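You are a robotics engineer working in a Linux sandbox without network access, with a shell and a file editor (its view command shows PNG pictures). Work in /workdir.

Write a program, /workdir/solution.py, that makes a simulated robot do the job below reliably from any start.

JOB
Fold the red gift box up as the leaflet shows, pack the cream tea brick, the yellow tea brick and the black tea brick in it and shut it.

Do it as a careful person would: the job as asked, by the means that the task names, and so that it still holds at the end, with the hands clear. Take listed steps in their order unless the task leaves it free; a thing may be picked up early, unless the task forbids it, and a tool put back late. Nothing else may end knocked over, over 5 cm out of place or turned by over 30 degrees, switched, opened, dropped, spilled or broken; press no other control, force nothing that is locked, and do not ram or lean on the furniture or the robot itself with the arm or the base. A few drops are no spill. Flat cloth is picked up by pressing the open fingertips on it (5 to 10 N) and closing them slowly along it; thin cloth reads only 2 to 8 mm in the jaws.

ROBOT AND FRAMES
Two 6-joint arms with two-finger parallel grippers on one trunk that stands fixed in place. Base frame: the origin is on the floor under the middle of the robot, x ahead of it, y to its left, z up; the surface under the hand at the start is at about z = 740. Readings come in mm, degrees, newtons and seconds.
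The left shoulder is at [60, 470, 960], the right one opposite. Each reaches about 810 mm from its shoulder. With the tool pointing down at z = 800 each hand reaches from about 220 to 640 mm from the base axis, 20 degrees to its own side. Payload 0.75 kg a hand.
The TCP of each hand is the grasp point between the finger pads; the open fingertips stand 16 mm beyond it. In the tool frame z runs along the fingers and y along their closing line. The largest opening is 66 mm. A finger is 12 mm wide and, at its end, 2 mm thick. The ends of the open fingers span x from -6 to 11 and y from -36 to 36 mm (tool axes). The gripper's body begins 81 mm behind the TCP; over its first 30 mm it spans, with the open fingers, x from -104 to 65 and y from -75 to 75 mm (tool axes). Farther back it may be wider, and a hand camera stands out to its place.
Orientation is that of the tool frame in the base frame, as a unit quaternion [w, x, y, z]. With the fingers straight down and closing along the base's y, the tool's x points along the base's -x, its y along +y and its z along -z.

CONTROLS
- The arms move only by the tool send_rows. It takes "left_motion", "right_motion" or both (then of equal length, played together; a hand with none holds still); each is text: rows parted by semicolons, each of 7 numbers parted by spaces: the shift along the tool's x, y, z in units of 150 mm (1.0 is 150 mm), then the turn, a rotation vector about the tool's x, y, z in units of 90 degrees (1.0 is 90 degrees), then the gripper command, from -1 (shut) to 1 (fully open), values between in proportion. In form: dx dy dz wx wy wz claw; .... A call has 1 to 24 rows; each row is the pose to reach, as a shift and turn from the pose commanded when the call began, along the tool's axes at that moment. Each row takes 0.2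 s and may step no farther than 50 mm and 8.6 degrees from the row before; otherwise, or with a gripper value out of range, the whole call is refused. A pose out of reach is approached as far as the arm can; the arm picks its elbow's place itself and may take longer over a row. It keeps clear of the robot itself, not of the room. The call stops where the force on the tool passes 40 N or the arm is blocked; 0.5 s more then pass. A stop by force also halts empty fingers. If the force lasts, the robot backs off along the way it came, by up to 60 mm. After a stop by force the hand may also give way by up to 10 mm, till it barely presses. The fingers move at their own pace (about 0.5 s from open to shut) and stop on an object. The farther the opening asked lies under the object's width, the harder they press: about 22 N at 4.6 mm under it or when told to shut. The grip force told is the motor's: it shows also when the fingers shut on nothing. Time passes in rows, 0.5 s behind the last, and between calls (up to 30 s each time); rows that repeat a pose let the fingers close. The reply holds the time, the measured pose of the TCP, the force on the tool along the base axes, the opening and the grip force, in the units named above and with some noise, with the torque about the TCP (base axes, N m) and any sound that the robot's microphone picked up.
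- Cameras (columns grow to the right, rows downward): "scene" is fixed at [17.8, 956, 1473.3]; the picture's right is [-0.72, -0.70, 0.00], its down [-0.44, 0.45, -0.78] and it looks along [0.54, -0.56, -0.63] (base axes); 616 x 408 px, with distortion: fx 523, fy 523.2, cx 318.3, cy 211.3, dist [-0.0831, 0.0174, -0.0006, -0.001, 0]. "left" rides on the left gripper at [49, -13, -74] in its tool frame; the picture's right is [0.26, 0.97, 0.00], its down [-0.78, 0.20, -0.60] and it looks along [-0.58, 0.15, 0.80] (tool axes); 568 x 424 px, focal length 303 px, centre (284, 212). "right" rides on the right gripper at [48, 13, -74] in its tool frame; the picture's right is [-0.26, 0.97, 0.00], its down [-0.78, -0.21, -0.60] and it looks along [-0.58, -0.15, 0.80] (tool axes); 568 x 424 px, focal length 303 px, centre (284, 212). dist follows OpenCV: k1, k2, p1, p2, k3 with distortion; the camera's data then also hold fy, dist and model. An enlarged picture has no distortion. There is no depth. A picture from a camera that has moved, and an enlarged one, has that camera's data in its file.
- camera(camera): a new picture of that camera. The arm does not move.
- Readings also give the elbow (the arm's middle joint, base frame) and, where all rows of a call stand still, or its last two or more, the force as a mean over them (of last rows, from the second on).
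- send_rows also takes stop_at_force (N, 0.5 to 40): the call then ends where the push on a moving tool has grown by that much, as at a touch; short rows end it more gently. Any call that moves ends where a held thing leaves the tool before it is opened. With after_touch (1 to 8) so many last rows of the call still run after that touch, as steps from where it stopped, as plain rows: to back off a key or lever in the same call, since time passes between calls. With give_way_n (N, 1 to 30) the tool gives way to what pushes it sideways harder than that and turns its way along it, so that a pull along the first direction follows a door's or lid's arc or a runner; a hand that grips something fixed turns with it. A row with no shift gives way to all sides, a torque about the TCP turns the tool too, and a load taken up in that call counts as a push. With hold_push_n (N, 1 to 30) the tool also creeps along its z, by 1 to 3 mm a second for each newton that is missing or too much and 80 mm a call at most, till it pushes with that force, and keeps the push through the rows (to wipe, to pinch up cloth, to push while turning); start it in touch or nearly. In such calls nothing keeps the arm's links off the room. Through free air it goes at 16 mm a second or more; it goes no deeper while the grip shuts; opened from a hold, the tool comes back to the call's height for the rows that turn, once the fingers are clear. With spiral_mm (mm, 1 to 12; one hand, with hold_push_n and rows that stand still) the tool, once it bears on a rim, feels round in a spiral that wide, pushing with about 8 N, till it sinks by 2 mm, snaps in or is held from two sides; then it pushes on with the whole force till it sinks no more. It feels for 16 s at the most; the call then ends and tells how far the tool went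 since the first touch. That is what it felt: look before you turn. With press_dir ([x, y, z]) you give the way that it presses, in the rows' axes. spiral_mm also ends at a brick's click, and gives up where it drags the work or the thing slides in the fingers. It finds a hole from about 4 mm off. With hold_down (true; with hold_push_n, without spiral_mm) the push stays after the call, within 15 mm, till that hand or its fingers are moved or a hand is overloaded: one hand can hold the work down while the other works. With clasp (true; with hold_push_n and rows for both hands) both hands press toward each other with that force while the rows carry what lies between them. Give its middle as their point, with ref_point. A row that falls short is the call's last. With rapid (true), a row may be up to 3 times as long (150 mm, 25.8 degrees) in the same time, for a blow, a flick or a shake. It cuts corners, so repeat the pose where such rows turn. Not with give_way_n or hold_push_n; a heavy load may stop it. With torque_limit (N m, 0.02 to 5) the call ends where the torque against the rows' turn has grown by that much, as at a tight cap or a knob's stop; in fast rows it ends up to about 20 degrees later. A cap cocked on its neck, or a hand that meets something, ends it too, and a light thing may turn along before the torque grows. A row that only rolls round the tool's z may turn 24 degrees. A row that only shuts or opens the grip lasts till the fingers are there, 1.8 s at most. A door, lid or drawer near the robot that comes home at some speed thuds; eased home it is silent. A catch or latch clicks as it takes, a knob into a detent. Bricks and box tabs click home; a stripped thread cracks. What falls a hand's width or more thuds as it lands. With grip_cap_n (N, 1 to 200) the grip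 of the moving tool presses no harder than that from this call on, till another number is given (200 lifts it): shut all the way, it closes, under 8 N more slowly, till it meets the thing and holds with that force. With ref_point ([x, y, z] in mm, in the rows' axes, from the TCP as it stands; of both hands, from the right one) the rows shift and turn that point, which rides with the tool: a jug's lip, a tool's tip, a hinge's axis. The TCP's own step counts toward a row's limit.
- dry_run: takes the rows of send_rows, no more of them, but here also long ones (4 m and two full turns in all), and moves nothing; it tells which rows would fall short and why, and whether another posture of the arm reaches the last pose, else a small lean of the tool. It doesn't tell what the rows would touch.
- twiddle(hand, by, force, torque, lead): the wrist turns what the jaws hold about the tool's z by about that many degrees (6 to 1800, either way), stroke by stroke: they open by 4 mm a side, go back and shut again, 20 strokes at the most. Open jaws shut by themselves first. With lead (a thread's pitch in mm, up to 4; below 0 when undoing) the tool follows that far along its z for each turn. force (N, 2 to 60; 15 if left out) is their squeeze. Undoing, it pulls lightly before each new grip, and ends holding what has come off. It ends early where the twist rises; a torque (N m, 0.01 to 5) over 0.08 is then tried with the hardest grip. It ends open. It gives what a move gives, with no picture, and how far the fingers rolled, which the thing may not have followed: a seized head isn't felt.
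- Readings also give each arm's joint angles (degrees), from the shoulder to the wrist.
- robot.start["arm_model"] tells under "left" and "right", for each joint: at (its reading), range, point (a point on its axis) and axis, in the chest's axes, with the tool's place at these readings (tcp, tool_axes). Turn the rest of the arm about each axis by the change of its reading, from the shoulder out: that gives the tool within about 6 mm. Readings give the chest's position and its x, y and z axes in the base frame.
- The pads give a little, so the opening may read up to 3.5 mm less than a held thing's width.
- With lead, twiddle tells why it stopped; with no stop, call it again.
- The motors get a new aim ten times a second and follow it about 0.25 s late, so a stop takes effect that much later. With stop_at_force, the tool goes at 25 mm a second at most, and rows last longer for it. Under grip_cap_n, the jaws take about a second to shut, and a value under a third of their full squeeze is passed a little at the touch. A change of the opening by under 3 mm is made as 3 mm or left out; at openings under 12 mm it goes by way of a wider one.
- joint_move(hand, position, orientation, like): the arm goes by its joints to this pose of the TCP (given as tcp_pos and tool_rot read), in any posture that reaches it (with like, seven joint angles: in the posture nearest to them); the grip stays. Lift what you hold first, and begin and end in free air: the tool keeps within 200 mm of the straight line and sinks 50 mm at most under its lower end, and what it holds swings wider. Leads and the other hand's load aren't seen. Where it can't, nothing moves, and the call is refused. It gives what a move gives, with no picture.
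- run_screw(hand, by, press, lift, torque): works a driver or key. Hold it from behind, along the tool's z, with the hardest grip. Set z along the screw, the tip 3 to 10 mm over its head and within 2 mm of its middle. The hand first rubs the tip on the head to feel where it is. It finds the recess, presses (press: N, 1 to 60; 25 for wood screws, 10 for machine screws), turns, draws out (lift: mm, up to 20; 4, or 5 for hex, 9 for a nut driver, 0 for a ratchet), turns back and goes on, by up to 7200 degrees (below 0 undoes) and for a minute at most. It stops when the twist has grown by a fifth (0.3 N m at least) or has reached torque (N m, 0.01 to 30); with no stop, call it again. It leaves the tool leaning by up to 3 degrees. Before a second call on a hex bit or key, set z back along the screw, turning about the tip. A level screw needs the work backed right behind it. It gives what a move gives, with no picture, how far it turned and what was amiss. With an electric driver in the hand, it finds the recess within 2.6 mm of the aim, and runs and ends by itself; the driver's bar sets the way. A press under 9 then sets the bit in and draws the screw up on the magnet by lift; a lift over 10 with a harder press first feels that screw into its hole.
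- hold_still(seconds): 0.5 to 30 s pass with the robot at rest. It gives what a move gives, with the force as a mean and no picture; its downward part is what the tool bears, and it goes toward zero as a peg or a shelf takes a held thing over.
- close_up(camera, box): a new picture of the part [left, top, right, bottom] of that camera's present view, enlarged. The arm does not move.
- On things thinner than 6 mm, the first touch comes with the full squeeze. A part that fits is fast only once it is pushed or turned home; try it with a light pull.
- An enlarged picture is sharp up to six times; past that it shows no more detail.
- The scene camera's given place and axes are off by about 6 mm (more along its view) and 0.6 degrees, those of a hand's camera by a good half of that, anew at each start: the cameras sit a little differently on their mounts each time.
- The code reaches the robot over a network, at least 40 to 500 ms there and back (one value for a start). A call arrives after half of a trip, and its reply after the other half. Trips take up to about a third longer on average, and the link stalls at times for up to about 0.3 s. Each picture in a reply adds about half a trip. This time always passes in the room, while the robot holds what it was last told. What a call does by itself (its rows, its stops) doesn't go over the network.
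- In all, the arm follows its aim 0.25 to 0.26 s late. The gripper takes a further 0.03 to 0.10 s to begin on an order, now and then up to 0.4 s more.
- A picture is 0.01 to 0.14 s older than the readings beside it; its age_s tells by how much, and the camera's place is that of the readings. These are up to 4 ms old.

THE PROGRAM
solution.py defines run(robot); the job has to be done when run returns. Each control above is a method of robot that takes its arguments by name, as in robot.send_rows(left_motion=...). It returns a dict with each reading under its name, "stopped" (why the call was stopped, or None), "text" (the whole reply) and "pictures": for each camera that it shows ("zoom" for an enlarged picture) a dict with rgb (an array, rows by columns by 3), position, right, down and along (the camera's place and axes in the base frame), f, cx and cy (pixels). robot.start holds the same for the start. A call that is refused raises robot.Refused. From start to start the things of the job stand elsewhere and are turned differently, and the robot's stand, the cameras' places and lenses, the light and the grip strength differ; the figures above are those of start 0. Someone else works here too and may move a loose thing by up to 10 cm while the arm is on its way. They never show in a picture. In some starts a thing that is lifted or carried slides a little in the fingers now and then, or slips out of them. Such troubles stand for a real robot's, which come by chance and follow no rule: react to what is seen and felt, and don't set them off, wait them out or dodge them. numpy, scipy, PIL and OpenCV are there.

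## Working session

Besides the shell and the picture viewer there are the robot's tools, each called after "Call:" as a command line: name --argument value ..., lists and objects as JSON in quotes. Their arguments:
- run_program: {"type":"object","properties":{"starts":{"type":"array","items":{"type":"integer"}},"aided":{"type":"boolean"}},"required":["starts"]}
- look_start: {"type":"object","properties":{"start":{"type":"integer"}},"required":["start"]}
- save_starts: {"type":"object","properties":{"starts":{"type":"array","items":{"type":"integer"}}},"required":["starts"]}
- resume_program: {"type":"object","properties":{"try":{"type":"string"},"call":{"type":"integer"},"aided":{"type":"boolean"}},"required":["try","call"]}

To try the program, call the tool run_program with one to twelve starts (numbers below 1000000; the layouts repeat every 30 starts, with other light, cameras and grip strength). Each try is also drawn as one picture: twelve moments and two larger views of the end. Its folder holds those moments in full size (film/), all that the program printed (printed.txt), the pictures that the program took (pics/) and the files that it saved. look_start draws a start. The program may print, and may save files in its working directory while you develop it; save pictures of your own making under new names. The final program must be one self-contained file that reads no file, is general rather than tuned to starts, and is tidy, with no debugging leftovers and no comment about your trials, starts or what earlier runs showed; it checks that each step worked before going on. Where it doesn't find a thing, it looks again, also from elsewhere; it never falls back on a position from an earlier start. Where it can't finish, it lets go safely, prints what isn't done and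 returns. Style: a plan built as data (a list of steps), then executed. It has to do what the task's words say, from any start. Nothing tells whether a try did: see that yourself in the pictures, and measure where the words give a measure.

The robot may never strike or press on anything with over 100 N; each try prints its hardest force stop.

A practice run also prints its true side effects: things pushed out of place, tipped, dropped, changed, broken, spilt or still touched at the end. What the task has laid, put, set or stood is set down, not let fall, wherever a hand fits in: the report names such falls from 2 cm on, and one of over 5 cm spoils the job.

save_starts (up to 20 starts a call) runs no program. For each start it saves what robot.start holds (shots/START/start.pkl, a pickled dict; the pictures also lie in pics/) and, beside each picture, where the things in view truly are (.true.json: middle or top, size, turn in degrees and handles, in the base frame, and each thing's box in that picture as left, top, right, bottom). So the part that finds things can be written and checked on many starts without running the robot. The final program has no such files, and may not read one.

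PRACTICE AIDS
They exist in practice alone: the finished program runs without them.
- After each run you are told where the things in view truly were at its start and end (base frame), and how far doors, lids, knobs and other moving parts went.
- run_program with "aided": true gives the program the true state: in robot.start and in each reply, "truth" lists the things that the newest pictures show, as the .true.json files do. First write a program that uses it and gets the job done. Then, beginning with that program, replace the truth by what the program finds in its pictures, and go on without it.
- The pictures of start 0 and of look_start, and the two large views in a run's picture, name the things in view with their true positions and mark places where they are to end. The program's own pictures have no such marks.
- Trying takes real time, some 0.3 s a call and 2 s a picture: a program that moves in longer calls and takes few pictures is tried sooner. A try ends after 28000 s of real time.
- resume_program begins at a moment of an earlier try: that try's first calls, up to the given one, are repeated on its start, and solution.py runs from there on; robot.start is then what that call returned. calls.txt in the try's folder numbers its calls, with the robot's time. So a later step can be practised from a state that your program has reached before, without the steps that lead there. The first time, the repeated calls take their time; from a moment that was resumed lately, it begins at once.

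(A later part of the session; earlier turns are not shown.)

```bash
cd /workdir && cat src/a_geom.py src/b_box.py && sed -n 110,252p src/d_fit.py
```

```text
"""Folds the red gift box, packs the three tea bricks and shuts the lid.

The arms are soft and read some degrees off, so both are first calibrated on the flat blank, and a hand looks at
the box again just before it touches it. PLAN, at the end of the file, lists the steps; each is checked in pictures.
"""
import re
from collections import Counter, namedtuple
from contextlib import suppress
from copy import copy
from functools import partial
from itertools import product

import cv2
import numpy as np
from scipy import linalg, optimize
from scipy.spatial.transform import Rotation

U, V, UP = np.eye(3)


class Trouble(Exception):
    """Something that keeps a step from going on."""


class Shortfall(Trouble):
    """The robot did not take a hand all the way that was asked."""


# ---------------------------------------------------------------- rigid poses

def unit(v):
    v = np.asarray(v, float)
    return v / np.linalg.norm(v)


def rot(axis, degrees):
    return cv2.Rodrigues(unit(axis) * np.radians(degrees))[0]


def spin(axis, degrees):
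    """A turn about the x (0), y (1) or z (2) axis."""
    c, s = np.cos(np.radians(degrees)), np.sin(np.radians(degrees))
    i, j = (axis + 1) % 3, (axis + 2) % 3
    R = np.eye(3)
    R[i, i], R[i, j], R[j, i], R[j, j] = c, -s, s, c
    return R


def pose(R=None, p=(0, 0, 0)):
    T = np.eye(4)
    if R is not None:
        T[:3, :3] = R
    T[:3, 3] = p
    return T


def shift(by):
    return pose(None, by)


def inv(T):
    return pose(T[:3, :3].T, -T[:3, :3].T @ T[:3, 3])


def apply(T, points):
    return np.asarray(points, float) @ T[:3, :3].T + T[:3, 3]


def about(point, axis, degrees):
    """The motion that turns about the line through point along axis."""
    R, point = rot(axis, degrees), np.asarray(point, float)
    return pose(R, point - R @ point)


def twist(x):
    """A small motion from a shift (mm) and a rotation vector (degrees)."""
    return pose(cv2.Rodrigues(np.radians(x[3:6]))[0], x[:3])


def untwist(T):
    return np.r_[T[:3, 3], np.degrees(Rotation.from_matrix(T[:3, :3]).as_rotvec())]


def blend(A, B, s):
    turn = Rotation.from_matrix(A[:3, :3].T @ B[:3, :3]).as_rotvec()
    return pose(A[:3, :3] @ Rotation.from_rotvec(s * turn).as_matrix(), (1 - s) * A[:3, 3] + s * B[:3, 3])


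def axes(z, y):
    """Tool axes with the fingers along z that close, as nearly as may be, along y."""
    z = unit(z)
    x = unit(np.cross(y, z))
    return np.column_stack([x, np.cross(z, x), z])


def flat(x, y, yaw, z=0.0):
    return pose(rot(UP, yaw), (x, y, z))


def heading(degrees):
    return rot(UP, degrees) @ U


def bearing(v):
    return float(np.degrees(np.arctan2(v[1], v[0])))


def yaw_of(T):
    return bearing(T[:3, 0])


def tilt_of(T):
    """By how many degrees a pose's z is off the vertical."""
    return float(np.degrees(np.arccos(min(abs(T[2, 2]), 1))))


def wrap(degrees):
    return (degrees + 180.0) % 360.0 - 180.0


# ---------------------------------------------------------------- the box
# Box frame: origin on the table under the floor's middle, U to the right side, V to the lid.

CARD = 3.0
MID = CARD / 2


class Panel:
    """A flat piece of the blank; it turns upward about its crease, which is its outline's last edge."""

    def __init__(self, parent, outline, creases=()):
        self.parent = parent
        self.outline = np.array(outline, float)
        a, b = self.outline[-1], self.outline[0]
        self.pivot = np.r_[(a + b) / 2, MID]
        along = unit(np.r_[b - a, 0])
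        out = np.cross(UP, along)
        self.out = out * np.sign(out[:2] @ (self.outline.mean(0) - a))
        self.axis = np.cross(self.out, UP)
        self.length = float(((self.outline - a) @ self.out[:2]).max())
        self.creases = set(creases) | {len(outline) - 1}

    def edges(self):
        """Each edge's start, its run, its outward normal and whether it is a crease."""
        ring = np.c_[self.outline, np.zeros(len(self.outline))]
        runs = np.roll(ring, -1, 0) - ring
        sense = np.sign(np.cross(ring, runs)[:, 2].sum())
        return [(a, run, sense * unit(np.cross(run, UP)), k in self.creases) for k, (a, run) in enumerate(zip(ring, runs))]


def both_halves(half):
    return half + [(-x, y) for x, y in reversed(half)]


def make_panels():
    panels = {
        "floor": Panel(None, both_halves([(101.5, -61.5), (101.5, 61.5)]), (0, 1, 2)),
        "front": Panel("floor", both_halves([(102.2, -61.5), (102.2, -106.5)]), (1,)),
        "top": Panel("front", both_halves([(98.6, -106.5), (98.5, -113.3)]), (1,)),
        "inner": Panel("top", both_halves([(98.5, -113.3), (95.7, -156.8), (73, -156.8), (71.3, -159.8),
                                           (40.2, -159.8), (38.5, -156.8)])),
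        "back": Panel("floor", both_halves([(101, 61.5), (101, 106.5)]), (1,)),
        "lid": Panel("back", both_halves([(97.3, 106.5), (97.3, 219.5)]), (0, 1, 2)),
        "flap": Panel("lid", both_halves([(91.6, 219.5), (80.5, 255.7)])),
    }
    for name, s in (("right", 1), ("left", -1)):
        def mirrored(points):
            return [(s * x, y) for x, y in points]
        panels[name + " side"] = Panel(
            "floor", mirrored([(101.5, -58.2), (146, -58.2), (146, 58.2), (101.5, 58.2)]), (0, 2))
        panels[name + " front ear"] = Panel(
            name + " side", mirrored([(104.6, -58.2), (104.6, -117.1), (134.4, -117.1), (144.2, -97.2), (144.2, -58.2)]))
        panels[name + " back ear"] = Panel(
            name + " side", mirrored([(104.6, 58.2), (104.6, 110), (134.4, 110), (144.2, 90.2), (144.2, 58.2)]))
        panels[name + " wing"] = Panel(
            "lid", mirrored([(97.3, 112.6), (102.7, 112.8), (112.4, 119), (121.8, 131), (133.6, 152.3),
                             (133.6, 197.5), (97.3, 212.8)]))
    return panels


PANELS = make_panels()
FOLDS = [name for name in PANELS if name != "floor"]
MIDDLE = np.array([0.0, 48.0, 0.0])             # of the whole blank


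def panel_poses(angles):
    """For each panel, the motion from its place in the flat blank to its place at these fold angles."""
    poses = {}
    for name, panel in PANELS.items():
        poses[name] = np.eye(4) if panel.parent is None else \
            poses[panel.parent] @ about(panel.pivot, panel.axis, angles.get(name, 0.0))
    return poses


def outlines(angles):
    """The corners of each panel at these fold angles."""
    poses = panel_poses(angles)
    return [apply(poses[name], np.c_[panel.outline, np.full(len(panel.outline), MID)]) for name, panel in PANELS.items()]


def bent(angles, fold):
    """Whether a panel has left the table."""
    return abs(angles[fold]) > 2 or angles.get(PANELS[fold].parent, 0) > 15


def springs_back_to(angle):
    """Where a crease comes to rest after it was bent this far."""
    return max(0.575 * (angle - 14), 0.0)
        _, score, _, corner = cv2.minMaxLoc(cv2.matchTemplate(votes, np.float32(shape), cv2.TM_CCORR))
        found.append((score, *(near[:2] + np.multiply(corner, cell) - radius), yaw))
    first = max(found)
    second = max(other for other in found if abs(wrap(other[3] - first[3])) > 40)
    return [flat(*best[1:], near[2]) for best in (first, second)]


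# ---------------------------------------------------------------- the bricks in pictures

BRICK = np.array([44.0, 76.0, 18.0])
PRINT_FIT, NEAR_FIT = 0.65, 0.4
PRINT_STROKES = [(2.5, -10, -21, 10, -21), (2.5, -4.3, -23.5, -4.3, -18.5), (2.5, 4.3, -23.5, 4.3, -18.5),
                 (2.5, 0, -18.5, -10, -12), (2.5, 0, -18.5, 10, -12), (2.3, -7, -10.3, 7, -10.3), (2.5, 0, -14, 0, -3),
                 (2.3, -4.5, -7.3, -8.5, -3.8), (2.3, 4.5, -7.3, 8.5, -3.8)]


def make_print(fine=8, radius=44):
    """The ink on a brick's top (a frame, the sign for tea, two lines of words) and the top's area; `fine` pixels to the mm."""
    ink = np.zeros((2 * radius * fine + 1,) * 2, np.float32)

    def pixel(x, y):
        return round((x + radius) * fine), round((y + radius) * fine)

    cv2.rectangle(ink, pixel(-18.5, -34.5), pixel(18.5, 34.5), 1.0, fine)
    for width, *ends in PRINT_STROKES:
        cv2.line(ink, pixel(*ends[:2]), pixel(*ends[2:]), 1.0, round(width * fine))
    cv2.rectangle(ink, pixel(-12, 7.5), pixel(12, 14), 0.42, -1)
    cv2.rectangle(ink, pixel(-8.3, 18), pixel(8.3, 24.5), 0.38, -1)
    face = cv2.rectangle(np.zeros_like(ink), pixel(-21, -37), pixel(21, 37), 1.0, -1)
    ink = cv2.GaussianBlur(ink, (0, 0), fine)
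    return (ink - ink[face > 0].mean()) * face, face


PRINT, PRINT_AREA = make_print()
FACE = np.stack(np.meshgrid(np.arange(-20.0, 21), np.arange(-36.0, 37), [0.0]), -1)[:, :, 0]
FACE_INK = View.sample(PRINT, 8 * (FACE[..., :2] + 44))


def turned(pattern, yaw):
    """A pattern of the print, turned and brought to 1 pixel to the mm."""
    turn = spin(2, -yaw)[:2, :2] * 8
    return cv2.warpAffine(pattern, np.c_[turn, 8 * 44 - turn @ [44, 44]], (89, 89),
                          flags=cv2.INTER_LINEAR | cv2.WARP_INVERSE_MAP)


def face_pixels(top, eye):
    """Where a brick's top at this pose shows on a chart of the plane z = 0, which is seen from the eye."""
    points = apply(top, FACE)
    return (eye + (points - eye) * eye[2] / (eye[2] - points[..., 2:]))[..., :2]


def print_fit(ink, shown, pixels):
    """How closely the ink at these pixels of a brick's top follows the print; 1 is best."""
    seen = View.sample(shown, pixels) > 0.99
    if seen.mean() < 0.4:
        return 0.0
    found, wanted = (values[seen] - values[seen].mean() for values in (View.sample(ink, pixels), FACE_INK))
    return float(found @ wanted / (np.linalg.norm(found) * np.linalg.norm(wanted) + 1e-9) * seen.mean() ** 0.3)


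def is_yellow(colour, shown, pixels):
    """Dark ink on yellow paper hardly shows in blue light, whatever the glare and the exposure."""
    seen = View.sample(shown, pixels) > 0.99
    _, green, blue = (FACE_INK[seen].mean() - FACE_INK[seen]) @ View.sample(colour, pixels)[seen]
    return bool(blue < 0.58 * green)


def likely_places(ink, count):
    """The places (x, y, yaw) of a map of ink that are most like the print."""
    fits, yaws = -np.inf, 0
    for half in range(0, 180, 5):
        area = turned(PRINT_AREA, half)
        total, squares = (cv2.matchTemplate(values, area, cv2.TM_CCORR) for values in (ink, ink * ink))
        spread = np.sqrt(np.maximum(squares - total ** 2 / area.sum(), 0) + 3)
        for yaw in (half, half + 180):
            fit = cv2.matchTemplate(ink, turned(PRINT, yaw), cv2.TM_CCORR) / spread
            fits, yaws = np.maximum(fit, fits), np.where(fit > fits, yaw, yaws)
    for _ in range(count):
        x, y = cv2.minMaxLoc(fits)[3]
        cv2.circle(fits, (x, y), 25, -1e9, -1)
        yield np.array([x + 44, y + 44, yaws[y, x]])


def ink_maps(light):
    """Maps of dark strokes and of light ones, which blur into broad patches; each with the bricks that are printed so."""
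    def strokes(image, width):
        disc = cv2.getStructuringElement(cv2.MORPH_ELLIPSE, (width, width))
        return cv2.GaussianBlur(np.sqrt(cv2.morphologyEx(image, cv2.MORPH_TOPHAT, disc) + 0.02), (0, 0), 0.9)

    fine = cv2.GaussianBlur(light, (0, 0), 0.7) - cv2.GaussianBlur(light, (0, 0), 3)
    return (strokes(-light, 9), ("cream", "yellow")), (strokes(light, 21) + 0.15 * np.tanh(10 * fine), ("black", "black"))


def set_free(fit, top, eye):
    """The pose of a brick's top that fits best if it may also tilt and lie nearer or farther."""
    def varied(x):
        return shift(x[2] * (eye - top[:3, 3]) / 30) @ top @ twist(np.r_[x[:2], 0, x[3:] * [5, 5, 2]])

    simplex = np.vstack([np.zeros(6), np.eye(6)])
    return varied(optimize.minimize(lambda x: -fit(varied(x)), np.zeros(6), method="Nelder-Mead",
                                    options={"initial_simplex": simplex, "xatol": 0.05, "maxfev": 400}).x)


def print_hits(view, camera, plane, radius, free):
    """Fit, colour and pose of each print on a plane; free ones need only be near it."""
    chart = plane @ shift((-radius - 44, -radius - 44, BRICK[2]))
    eye = apply(inv(chart), camera[:3, 3])
    if eye[2] < 30:
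        return
    pixels, shown = view.chart(camera, plane @ shift(BRICK[2] * UP), radius + 44, 1.0)
    colour, shown = view.sample(view.smooth, pixels), np.float32(shown)
    light = cv2.GaussianBlur(np.log(colour[..., 1] + 12), (0, 0), 0.6)
    steps = np.vstack([np.zeros(3), np.diag([0.5, 0.5, 1]), -np.diag([0.5, 0.5, 1])])
    for ink, names in ink_maps(light):
        def fit(top):
            return print_fit(ink, shown, face_pixels(top, eye))

        for place in likely_places((ink - cv2.blur(ink, (41, 41))) * shown, 5 if radius > 20 else 1):
            for _ in range(8):
                place = max(place + steps, key=lambda option: fit(flat(*option)))
            top = flat(*place)
            if free and fit(top) > NEAR_FIT:
                top = set_free(fit, top, eye)
            if fit(top) > PRINT_FIT:
                yield fit(top), names[is_yellow(colour, shown, face_pixels(top, eye))], chart @ top @ shift(-BRICK[2] * UP)


def spot_bricks(view, camera, planes, radius, free=False):
    """The pose of each colour's brick, for those that lie on these planes within a radius of their origins."""
    hits, found = [hit for plane in planes for hit in print_hits(view, camera, plane, radius, free)], {}
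    if free:
        hits = [hit for _, _, T in hits for hit in print_hits(view, camera, T, 6, free)]
    for _, name, T in sorted(hits, key=lambda hit: -hit[0]):
        if all(np.linalg.norm((T - better)[:2, 3]) > 40 - 20 * free for better in found.values()):
            found.setdefault(name, T)
    return found


def slopes_round(middle):
    """Planes of which one is near any brick that leans on something at this point of the table."""
    return [shift(middle + 18 * UP) @ pose(rot(heading(way), tilt)) @ shift(level * UP)
            for tilt, levels in ((22, (-36, -12, 12, 36)), (47, (-60, -36, -12, 12, 36)))
            for way in range(0, 360, 45) for level in levels] + [shift(middle + 18 * UP)]
```

```bash
cd /workdir && cat src/g_rig.py && sed -n 240,293p src/h_look.py
```

```text
# ---------------------------------------------------------------- moving

SAG = np.array([0, 0.16, 0.06, 0.6, 0.1, 2.0])              # degrees for each N m of the arm's weight
SOFTNESS = np.array([0.15, 0.2, 0.14, 0.5, 0.2, 2.0])       # degrees for each N m from outside
STICTION = np.array([0.14, 0.45, 0.14, 0.14, 0.22, 0.16])   # degrees by which a joint trails without load
STICTION_LOAD = np.array([0, 0.075, 0.06, 0, 0, 0])
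NO_PUSH = np.zeros(3)
NO_CAP = 200

# A true pose of the tool, the opening there (None leaves it) and the force that the fingertips exert.
Way = namedtuple("Way", "pose opening push", defaults=(None, NO_PUSH))


def placed(T, ways):
    return [Way(T @ way.pose, way.opening, T[:3, :3] @ way.push) for way in ways]


def limited(force, most):
    return force * min(1.0, most / (np.linalg.norm(force) + 1e-9))


def pieces(A, B, mm, degrees):
    step = untwist(inv(A) @ B)
    return int(max(np.linalg.norm(step[:3]) / mm, np.linalg.norm(step[3:]) / degrees)) + 1


class Arm:
    """Turns wanted true poses into aims that allow for the arm's errors, sag and friction."""

    def __init__(self, hand, chain, belief, start):
        self.hand, self.chain, self.belief = hand, chain, belief
        self.note(start)
        self.sent, self.opening = self.q.copy(), FULL_OPENING
        self.aim = None                         # the pose that the robot holds as its command
        self.trend = np.zeros(6)                # which way each joint last moved
        self.pressing = 0.0                     # the force with which it holds the box down

    def note(self, reply):
        hand = self.hand
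        self.q = self.chain.inverse(from_reading(reply[hand + "_tcp_pos"], reply[hand + "_tool_rot"]))[0]
        self.joints = list(reply[hand + "_joint angles"])
        self.width = reply[hand + "_gripper_width"]
        self.force = float(np.linalg.norm(reply[hand + "_wrist_force"]))

    @property
    def tool(self):
        return self.belief.tool(self.hand, self.q)

    @property
    def tip(self):
        return apply(self.tool, TIP)

    @property
    def goal(self):
        return self.belief.tool(self.hand, self.sent)

    def hulls(self):
        return self.chain.hulls(self.q + self.belief.joint_error(self.hand, self.q), self.width)

    def room(self, T):
        """By how many degrees the joints stay inside their ranges at this pose."""
        q, room = self.chain.inverse(T)
        reading = q - self.belief.joint_error(self.hand, q)
        return min(room, self.chain.inverse(self.chain.forward(reading)[0])[1])

    def reading_for(self, T):
        q, room = self.chain.inverse(T)
        if room < -6:
            raise Trouble(f"the {self.hand} hand does not reach {np.round(T[:3, 3])}")
        return q - self.belief.joint_error(self.hand, q)

    def levers(self, q):
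        T, points, directions = self.chain.forward(q)
        return np.cross(directions, apply(T, TIP) - points) / 1000

    def stiffness(self):
        """The force (N) that each mm of lag of the fingertips stands for."""
        J = self.levers(self.q)
        return np.linalg.inv(1000 * J.T @ (np.radians(SOFTNESS)[:, None] * J) + 0.1 * np.eye(3))

    def aim_for(self, q, push):
        """The pose to ask for next so that the joints come to this reading and push with this force."""
        load = self.chain.load(q)
        self.trend, self.sent = np.clip(self.trend + (q - self.sent) / 0.06, -1, 1), q
        friction = self.trend * (STICTION + STICTION_LOAD * np.abs(load))
        return self.chain.forward(q - SAG * load + friction + SOFTNESS * (self.levers(q) @ push))[0]

    def track(self, ways, speed):
        """Rows (reading, opening, push) through these ways, at most `speed` mm apart."""
        start, was, rows = self.goal, self.opening, []
        for way in ways:
            opening = was if way.opening is None else min(way.opening, FULL_OPENING)
            count = pieces(start, way.pose, speed, speed / 3)
            rows += [(self.reading_for(blend(start, way.pose, s)), was + s * (opening - was), way.push)
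                     for s in np.arange(1, count + 1) / count]
            start, was = way.pose, opening
        return rows

    def arc(self, goal, opening=None):
        """Rows that go by the joints to a pose, never lower than the lower end of the way."""
        start, end, rows = self.sent, self.reading_for(goal), []
        level = min(apply(self.goal, TIP)[2], apply(goal, TIP)[2])
        count = int(np.max(np.abs(end - start) / [4.5, 4.5, 4.5, 7, 7, 7.5])) + 2
        for s in np.arange(1, count + 1) / count:
            q = start + (end - start) * (2 * s + 1 - np.cos(np.pi * s)) / 4
            T = self.belief.tool(self.hand, q)
            raised = shift(max(level - apply(T, TIP)[2], 0) * UP) @ T
            if raised[2, 3] > T[2, 3] + 1 and self.room(raised) > 0:
                q = self.reading_for(raised)
            rows.append((q, self.opening if opening is None else opening, NO_PUSH))
        return rows

    def words(self, rows):
        """The text for rows of (aim, opening), which then count as sent."""
        numbers = [np.r_[untwist(inv(self.aim) @ aim) / ([150] * 3 + [90] * 3), min(2 * opening / FULL_OPENING - 1, 1)]
                   for aim, opening in rows]
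        self.aim, self.opening = rows[-1]
        return "; ".join(" ".join(f"{value:.6f}" for value in row) for row in numbers)


class Rig:
    """The robot and what is known about it, the box and the bricks."""

    def __init__(self, robot):
        self.robot = robot
        chains = {hand: Chain(hand, robot.start) for hand in HANDS}
        self.belief = Belief(chains)
        self.arms = {hand: Arm(hand, chains[hand], self.belief, robot.start) for hand in HANDS}
        self.adrift = set(HANDS)                # hands whose command is only known roughly
        self.bricks = {}                        # the pose of each colour's brick as last seen
        self.farther = dict.fromkeys(FOLDS, 0)  # mm by which a sweep goes beyond its angle
        self.misses = Counter()                 # how often each grip has failed since the box was last moved
        self.clicks = 0
        for arm in self.arms.values():
            arm.aim = arm.chain.forward(arm.q)[0]

    def note(self, reply):
        for arm in self.arms.values():
            arm.note(reply)
        self.listen(reply)

    def listen(self, reply):
        self.clicks += sum(line.count("click") for line in reply["text"].splitlines() if line.startswith("heard"))

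    def anchor(self, hand):
        """Rows count from the robot's command, which a stop changes for both hands; a move by the joints sets it anew."""
        arm = self.arms[hand]
        arm.sent, arm.trend = arm.q.copy(), np.zeros(6)
        aim = arm.aim_for(arm.sent, NO_PUSH)
        x, y, z, w = Rotation.from_matrix(aim[:3, :3]).as_quat().tolist()
        try:
            reply = self.robot.joint_move(hand=hand, position=aim[:3, 3].tolist(), orientation=[w, x, y, z], like=arm.joints)
            self.note(reply)
            self.adrift = set(HANDS) if reply["stopped"] else self.adrift - {hand}
        except self.robot.Refused:
            self.adrift.add(hand)
        arm.aim = arm.chain.forward(arm.q)[0] if hand in self.adrift else aim

    def anchor_both(self):
        """A move by the joints may itself be stopped, so each hand has a second turn."""
        self.adrift = set(HANDS)
        for hand in 2 * HANDS:
            if hand in self.adrift:
                self.anchor(hand)

    def send(self, **rows):
        """Sends rows; returns why they were stopped or refused, if they were, and the reply's text."""
        try:
            reply = self.robot.send_rows(**rows)
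        except self.robot.Refused as refusal:
            return f"a move was refused: {refusal}", ""
        self.note(reply)
        return reply["stopped"], reply["text"]

    def play(self, tracks, cap=None):
        """Plays the rows of one or both hands together. A stop for something leaving the fingers does not end them."""
        count = max(len(track) for track in tracks.values())
        tracks = {hand: track + track[-1:] * (count - len(track)) for hand, track in tracks.items()}
        rows, last = [], {hand: self.arms[hand].aim for hand in tracks}
        for k in range(count):
            now = {hand: self.arms[hand].aim_for(track[k][0], track[k][2]) for hand, track in tracks.items()}
            parts = max(pieces(last[hand], now[hand], 48, 8) for hand in tracks)
            rows += [(k, {hand: blend(last[hand], now[hand], (j + 1) / parts) for hand in tracks}) for j in range(parts)]
            last = now
        for first in range(0, len(rows), 20):
            batch = rows[first:first + 20]
            motions = {hand + "_motion": self.arms[hand].words([(aims[hand], track[k][1]) for k, aims in batch])
                       for hand, track in tracks.items()}
            stopped, text = self.send(**motions, **({} if cap is None else {"grip_cap_n": cap}))
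            if stopped or "out of reach" in text:
                self.anchor_both()
                slip = re.search(r"stopped in row (\d+).*left the tool", text)
                if not slip:
                    raise Trouble(stopped) if stopped else Shortfall("a hand fell short of its pose")
                k = batch[min(int(slip[1]), len(batch) - 1)][0]
                return self.play({hand: track[k:] for hand, track in tracks.items()})

    def go(self, hand, ways, speed=12.0, cap=None):
        """Moves a hand through ways of the base frame; a hand that holds the box down leans against its push."""
        tracks, holder = {hand: self.arms[hand].track(ways, speed)}, self.arms[OTHER[hand]]
        if holder.pressing and cap is None:
            tracks[holder.hand] = [(holder.sent, holder.opening, limited(-0.6 * push * [1, 1, 0], 0.35 * holder.pressing)
                                    - holder.pressing * UP) for _, _, push in tracks[hand]]
        self.play(tracks, cap)

    def work(self, hand, ways, **how):
        """The same for ways of the box frame."""
        self.go(hand, placed(self.belief.box, ways), **how)

    def swing(self, hand, goal, opening=None):
        """Goes by the joints to a pose; if the robot had to make way for itself, once more from where it got to."""
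        if hand in self.adrift:
            self.anchor(hand)
        try:
            self.play({hand: self.arms[hand].arc(goal, opening)})
        except Shortfall:
            self.play({hand: self.arms[hand].arc(goal, opening)})

    def allows(self, hand, ways):
        """Asks whether the robot, which keeps clear of itself, would swing to the first of these ways and follow the rest."""
        arm = copy(self.arms[hand])
        rows = arm.arc(ways[0].pose, ways[0].opening)
        rows = rows[::-(len(rows) // 14 + 1)][::-1] + [(arm.reading_for(way.pose), *way[1:]) for way in ways[1:]]
        motion = arm.words([(arm.aim_for(q, push), opening) for q, opening, push in rows])
        try:
            return "fall short" not in self.robot.dry_run(**{hand + "_motion": motion})["text"]
        except self.robot.Refused:
            return False
    belief.surveyed = belief.angles
    return True


def survey(rig, folds=()):
    """Both hands step back and look at the box; these folds are sought over their whole range."""
    if not read_box(rig.belief, tour(rig, folds), folds):
        find_box(rig)
        if not read_box(rig.belief, tour(rig, folds), folds):
            raise Trouble("the box does not look as it should")


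def spot(rig, plane, radius):
    """Notes where the right hand's camera sees bricks on a level plane, or one near a tilted pose; returns their colours."""
    view, free = take(rig, "right"), tilt_of(plane) > 1
    found = spot_bricks(view, rig.belief.camera(view)[0], [plane], 25 if free else radius, free)
    rig.bricks.update(found)
    return set(found)


def look_over(rig, middle, far=320):
    stow(rig, "left")
    face(rig, "right", middle, far, 18)
    spot(rig, shift(middle), 0.7 * far)


def look_for_leaning(rig, middle):
    stow(rig, "left")
    face(rig, "right", middle, 220, 5)
    view = take(rig, "right")
    rig.bricks = {**spot_bricks(view, rig.belief.camera(view)[0], slopes_round(middle), 70, free=True), **rig.bricks}


def searches(rig):
    """Looks over the table from place to place, then at the box and the other bricks, on which a brick may lean."""
    for far, (x, y) in product((320, 240), SEARCH_SPOTS):
        yield partial(look_over, rig, np.array([x, y, rig.belief.table]), far)
    on_box = [rig.belief.box @ shift((u, v, 0)) for v in (-50, 30) for u in (0, -60, 60)]
    for T in on_box + list(rig.bricks.values()):
        yield partial(look_for_leaning, rig, T[:3, 3])


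def find_brick(rig, colour):
    """Where a brick lies; if that is not known, the right hand searches for it."""
    for search in searches(rig):
        if colour in rig.bricks:
            break
        try:
            search()
        except Trouble as trouble:
            print(f"looking for the {colour} brick: {trouble}")
    if colour not in rig.bricks:
        raise Trouble(f"the {colour} brick is nowhere in sight")
    return rig.bricks[colour]
```

```bash
cd /workdir && sed -n 360,567p src/j_folds.py && cat src/k_plan.py
```

```text
    withdraw(rig, "right")
    part(rig, "right")
    if height > 52:
        raise Trouble("the lid does not go down flush")


# ---------------------------------------------------------------- the bricks

COLOURS = ("cream", "yellow", "black")
SLOTS = dict(zip(COLOURS, (-52, 0, 52)))        # along the box's U
BRICK_WIDTHS = (38, 48)
LOW, HIGH = 30, 62                              # heights at which a brick clears other bricks, and the box's walls
WAITING = [flat(x, -275, 0) for x in (335, 415, 495)]
OPEN_TABLE = np.array([400.0, -150.0])
FOOTPRINT = block(np.linspace(-22, 22, 5), np.linspace(-38, 38, 7), (0,))
FINGERTIPS = block((-29, 29), (-5, 5), (0,))


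def brick_grip(lean):
    """In the brick's frame; the hand's camera is on its +y side."""
    return tip_at(leaning(90, lean, -90), 6 * UP)


def facing(T, other):
    """A brick's pose, half turned if that brings it nearer to another."""
    return max((T, T @ flat(0, 0, 180)), key=lambda option: option[:3, 0] @ other[:3, 0])


def is_near(brick, place, mm, degrees):
    return pieces(facing(brick, place), place, mm, degrees) == 1


def clearance(brick, points):
    """How far these points keep from a brick's sides."""
    return (np.abs(apply(inv(brick), points)[:, :2]) - BRICK[:2] / 2).max(1).min()


def elbow_room(brick, other):
    """How far a brick and the fingertips round it keep from another."""
    return clearance(other, apply(brick, np.vstack([FOOTPRINT, FINGERTIPS])))


def other_bricks(rig, colour):
    return [find_brick(rig, other) for other in COLOURS if other != colour]


def carrying_plan(rig, brick, places, leans):
    """The easiest way to take a brick to one of these places: the grip and the tool's poses here and there."""
    arm, options = rig.arms["right"], []
    for lean, turn, place in product(leans, (0, 180), places):
        grip = brick_grip(lean)
        here, there = brick @ flat(0, 0, turn) @ grip, place @ grip
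        poses = [shift(up * UP) @ blend(here, there, s) for s, up in ((0, 0), (0, 45), (0.5, 45), (1, 45), (1, 0))]
        roll = abs(arm.chain.inverse(here)[0][5] - arm.chain.inverse(there)[0][5])
        if roll < 170 and all(arm.room(T) > 3 and space(T) > 10 for T in poses):
            options.append((max(tilt_of(here), tilt_of(there)) + roll / 20, (grip, here, there)))
    for grip, here, there in easiest_first(options):
        if can_travel(rig, "right", [Way(shift(up * UP) @ here, FULL_OPENING) for up in (45, 0)]):
            return grip, here, there
    return None


def drag_brick(rig, brick, others):
    """Drags a brick toward the open table before the right arm, past the box and the other bricks."""
    box = apply(rig.belief.box, place_points(panel_poses(rig.belief.angles), RIM, RIM_OWNER))
    things = np.vstack([box] + [apply(other, FOOTPRINT) for other in others])

    def merit(step):
        room = min(25, *(clearance(shift(s * step) @ brick, things) for s in (0.3, 0.65, 1)))
        return 3 * room - np.linalg.norm((brick[:3, 3] + step)[:2] - OPEN_TABLE)

    step = max((length * heading(way) for length in (60, 120) for way in range(0, 360, 15)), key=merit)
    rig.bricks.clear()
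    draw_near(rig, apply(brick, BRICK[2] * UP), step)


def pick(rig, colour, places, leans):
    """Takes a brick after a last look from above; returns the grip, the tool's pose there and the place to carry it to."""
    for _ in range(6):
        others, brick = other_bricks(rig, colour), find_brick(rig, colour)
        stow(rig, "left")
        plan = carrying_plan(rig, brick, places(others), leans)
        if plan is None or min(elbow_room(brick, other) for other in others) < -3:
            drag_brick(rig, brick, others)
            continue
        grip, here, there = plan
        travel(rig, "right", Way(shift(45 * UP) @ here, FULL_OPENING))
        del rig.bricks[colour]
        if colour in spot(rig, brick, 130) and is_near(rig.bricks[colour], brick, 8, 8):
            here = facing(rig.bricks.pop(colour), here @ inv(grip)) @ grip
            rig.go("right", [Way(shift(18 * UP) @ here, 54)])
            rig.go("right", [Way(here)])
            rig.go("right", [Way(here, 0)] * 2, cap=15)
            check_grip(rig, "right", BRICK_WIDTHS)
            return grip, here, there @ inv(grip)
        rise(rig, "right")
    raise Trouble(f"the {colour} brick cannot be taken")


def carry(rig, *stations):
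    """Carries the brick through stations, each a pose of the tool and a height over that."""
    rig.go("right", [Way(shift(height * UP) @ T) for T, height in stations], speed=20)
    check_grip(rig, "right", BRICK_WIDTHS)


def see_held(rig, colour, grip):
    """Notes the pose of the carried brick, which may have slid in the fingers; returns whether it is seen lying level."""
    view, brick = take(rig, "right"), rig.arms["right"].tool @ inv(grip)
    found = spot_bricks(view, rig.belief.camera(view)[0], [brick], 25)
    rig.bricks[colour] = facing(found.get(colour, brick), brick)
    return colour in found


def lower(rig, there):
    rig.go("right", [Way(shift(4 * UP) @ there), Way(there, None, -2 * UP)], speed=14)
    check_grip(rig, "right", BRICK_WIDTHS)
    if rig.arms["right"].tool[2, 3] > there[2, 3] + 8:
        raise Trouble("something lies where the brick should go")


def let_loose(rig, colour, there, grip):
    """Opens the fingers and looks where the brick lies."""
    rig.bricks.pop(colour, None)
    rig.go("right", [Way(there, 51)] * 2, cap=NO_CAP)
    rig.go("right", [Way(shift(20 * UP) @ there), Way(shift(55 * UP) @ there, FULL_OPENING)], speed=16)
    spot(rig, there @ inv(grip), 60)
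    rise(rig, "right")
    find_brick(rig, colour)


def move_brick(rig, colour, places, leans, convey):
    """Takes a brick, has it conveyed over one of the places that the others leave and sets it down.

    If something is amiss on the way, the brick goes back to where it lay.
    """
    grip, here, place = pick(rig, colour, places, leans)
    try:
        grip, place = convey(grip, here, place)
        lower(rig, place @ grip)
    except Trouble:
        rig.bricks.clear()
        check_grip(rig, "right", BRICK_WIDTHS)
        now = rig.arms["right"].goal
        carry(rig, (now, (here - now)[2, 3] + HIGH + 3), (here, HIGH + 3))
        lower(rig, here)
        let_loose(rig, colour, here, grip)
        raise
    let_loose(rig, colour, place @ grip, grip)


def strays(rig):
    """The bricks that are not in the row to the right, the nearest to it first."""
    bricks = {colour: find_brick(rig, colour) for colour in COLOURS}
    return sorted((colour for colour, brick in bricks.items() if not any(is_near(brick, T, 15, 15) for T in WAITING)),
                  key=lambda colour: bricks[colour][1, 3])


def lay_aside(rig):
    """Puts one more brick into the row to the right, out of the blank's way."""
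    def places(others):
        return [shift(rig.belief.table * UP) @ T @ flat(0, 0, turn) for T in WAITING for turn in (0, 180)
                if all(min(elbow_room(T, other), elbow_room(other, T)) > 6 for other in others)]

    def convey(grip, here, place):
        carry(rig, (here, LOW), (place @ grip, LOW))
        return grip, place

    for colour in strays(rig)[:1]:
        move_brick(rig, colour, places, (0, 15, -15, 28, -28, 38), convey)


def slot(rig, colour):
    """The place of a brick on the box's floor."""
    return rig.belief.box @ flat(SLOTS[colour], 3, 0, CARD)


def is_packed(rig, colour):
    return is_near(find_brick(rig, colour), slot(rig, colour), 12, 10)


def pack(rig, colour):
    """Sets a brick on the box's floor. It crosses the front wall straight before its place, after a look at the grip."""
    def convey(grip, here, place):
        before = place @ shift(-125 * V) @ grip
        if apply(inv(place), here[:3, 3])[1] > -125:
            carry(rig, (here, HIGH))
        else:
            carry(rig, (here, LOW), (before, LOW), (before, HIGH))
            if not see_held(rig, colour, grip) and not rig.misses[colour]:
                rig.misses[colour] += 1
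                raise Trouble(f"the {colour} brick has slid in the fingers")
        carry(rig, (place @ grip, HIGH))
        see_held(rig, colour, grip)
        grip = inv(rig.bricks[colour]) @ rig.arms["right"].tool
        look(rig, "right")
        carry(rig, (slot(rig, colour) @ grip, HIGH - 3))
        return grip, slot(rig, colour)

    move_brick(rig, colour, lambda others: [slot(rig, colour)], (0, -15, 15, 28, -28), convey)


def count_bricks(rig):
    """Looks into the box and packs again what is not at its place."""
    rig.bricks.clear()
    look_over(rig, apply(rig.belief.box, (0, -10, CARD)), 240)
    for colour in COLOURS:
        if not is_packed(rig, colour):
            pack(rig, colour)


# ---------------------------------------------------------------- the plan

# Where the box lies for each part of the work, so that both hands reach it leaning to their own sides.
SIDES, FRONT, WINGS, LID = flat(362, 0, -90), flat(405, 20, 0), flat(505, 0, 90), flat(400, -70, 0)

SIDE_HOLD = Hold((-15, 0, 1), 180, 20, 0, 22)
EAR_HOLD = Hold((-50, -10, 1), 180, 15, 90, 20)
FRONT_HOLD = Hold((20, -76, 1), 270, 25, 180, 20)
KINK_HOLD = Hold((-21, -89, 1), 90, 42, 0, 24)
FLOOR_HOLD = Hold((0, 24, 1), 90, 42, 0, 24)
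LID_HOLD = Hold((-45, 130, 1), 180, 25, 180, 22)
WING_HOLD = Hold((-20, 165, 1), 180, 25, 180, 24)
FLAP_HOLD = Hold((-20, 150, 1), 260, 35, 200, 24)
WALL_HOLD = Hold((-18, -56, 48.5), 270, 40, 180, 20)

# A step: its name, where the box must lie, what to do, the range of angles for each fold that shows it done,
# and a further check if it needs one.
Step = namedtuple("Step", "what place act folds done", defaults=({}, None))


def make_plan():
    plan = [Step("find the blank", None, get_bearings)]
    plan += [Step(f"lay the {nth} brick aside", None, lay_aside, {}, lambda rig, rest=rest: len(strays(rig)) <= rest)
             for nth, rest in (("first", 2), ("second", 1), ("third", 0))]
    plan += [Step("calibrate the arms at the work place", SIDES, calibrate)]
    for side in HANDS:
        name = side + " side"
        plan += [Step(f"start the {name}", SIDES, partial(start_side, side=side), {name: (6, 110)})]
    for side in HANDS:
        name = side + " side"
        act = partial(sweep, hand=side, name=name, top=158, radius=35, along=0 * V, holder=mirrored(SIDE_HOLD, side))
        plan += [Step(f"fold the {name} up", SIDES, act, {name: (82, 100)})]
    for side in HANDS:
        holder = mirrored(EAR_HOLD, side)
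        plan += [Step(f"turn the {side} {end} ear in", SIDES, partial(turn_ear, side=side, end=end, holder=holder),
                      {f"{side} {end} ear": (66, 105)}) for end in ("front", "back")]
        plan += [Step(f"square the {side} back ear", SIDES, partial(flatten_ear, side=side, holder=holder),
                      {side + " back ear": (85, 105)})]
    plan += [Step("start the front wall", FRONT, partial(start_crease, crease="front", top=32, side="left", holder=FRONT_HOLD),
                  {"front": (3.5, 110)}),
             Step("bend the inner wall", FRONT, partial(kink, holder=KINK_HOLD), {"top": (42, 110)}),
             Step("lock the front wall", FRONT, partial(lock_front, holder=FLOOR_HOLD),
                  {"front": (80, 100), "top": (80, 100), "inner": (80, 100)}, lambda rig: "inner" not in rig.belief.free),
             Step("start the lid", WINGS, partial(start_crease, crease="lid", top=33, side="right", holder=LID_HOLD),
                  {"lid": (3.5, 60)})]
    for side in HANDS:
        name = side + " wing"
        act = partial(sweep, hand=OTHER[side], name=name, top=178, radius=27, along=12 * V, holder=mirrored(WING_HOLD, side))
        plan += [Step(f"fold the {name} up", WINGS, act, {name: (86, 105)})]
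    act = partial(sweep, hand="left", name="flap", top=100, radius=27, along=0 * U, holder=FLAP_HOLD)
    plan += [Step("fold the flap up", LID, act, {"flap": (35, 100)}),
             Step("raise the back wall", LID, partial(raise_back, holder=WALL_HOLD), {"back": (25, 100), "lid": (10, 100)})]
    plan += [Step(f"pack the {colour} brick", LID, partial(pack, colour=colour), {}, partial(is_packed, colour=colour))
             for colour in COLOURS]
    plan += [Step("check the bricks", LID, count_bricks, {}, lambda rig: all(is_packed(rig, colour) for colour in COLOURS)),
             Step("tuck the lid in", LID, partial(shut, holder=WALL_HOLD),
                  {"back": (80, 98), "lid": (79, 102), "flap": (50, 125)}),
             Step("press the lid flush", LID, press_flush, {"back": (82, 98), "lid": (85, 102)})]
    return plan


PLAN = make_plan()
TRIES = 6


def loosen(rig, hand):
    arm = rig.arms[hand]
    if arm.width > 0.5 or arm.opening > 0:
        rig.go(hand, [Way(arm.goal, arm.width + 30)] * 2, cap=NO_CAP)


def back_off(rig, hand):
    if rig.arms[hand].tip[2] < rig.belief.table + 150:
        withdraw(rig, hand, 70)


def let_go(rig):
    """Opens the fingers a little and takes both hands back and up, out of the work."""
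    for hand in reversed(HANDS):
        for move in (loosen, back_off, partial(rise, least=190)):
            try:
                move(rig, hand)
            except Trouble as trouble:
                print(f"the {hand} hand could not back off: {trouble}")
        rig.arms[hand].pressing = 0.0


def is_done(rig, step):
    angles = rig.belief.angles
    folded = all(low <= angles[fold] <= high for fold, (low, high) in step.folds.items())
    return folded and (step.done is None or step.done(rig))


def attempt(rig, step, again):
    if again and step.place is not None:
        survey(rig, step.folds)
        if step.folds and is_done(rig, step):
            return True
    if step.place is not None:
        bring(rig, step.place)
    step.act(rig)
    if step.folds:
        survey(rig, step.folds)
    return is_done(rig, step)


def carry_out(rig, step):
    for count in range(TRIES):
        try:
            if attempt(rig, step, count > 0):
                return True
            print(f"{step.what}: the check shows it not done")
        except Trouble as trouble:
            print(f"{step.what}: {trouble}")
            let_go(rig)
    return False


def run(robot):
    rig = Rig(robot)
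    for number, step in enumerate(PLAN):
        if not carry_out(rig, step):
            print("Not done:", "; ".join(left.what for left in PLAN[number:]))
            return
    print("The box is folded, packed and shut.")
```

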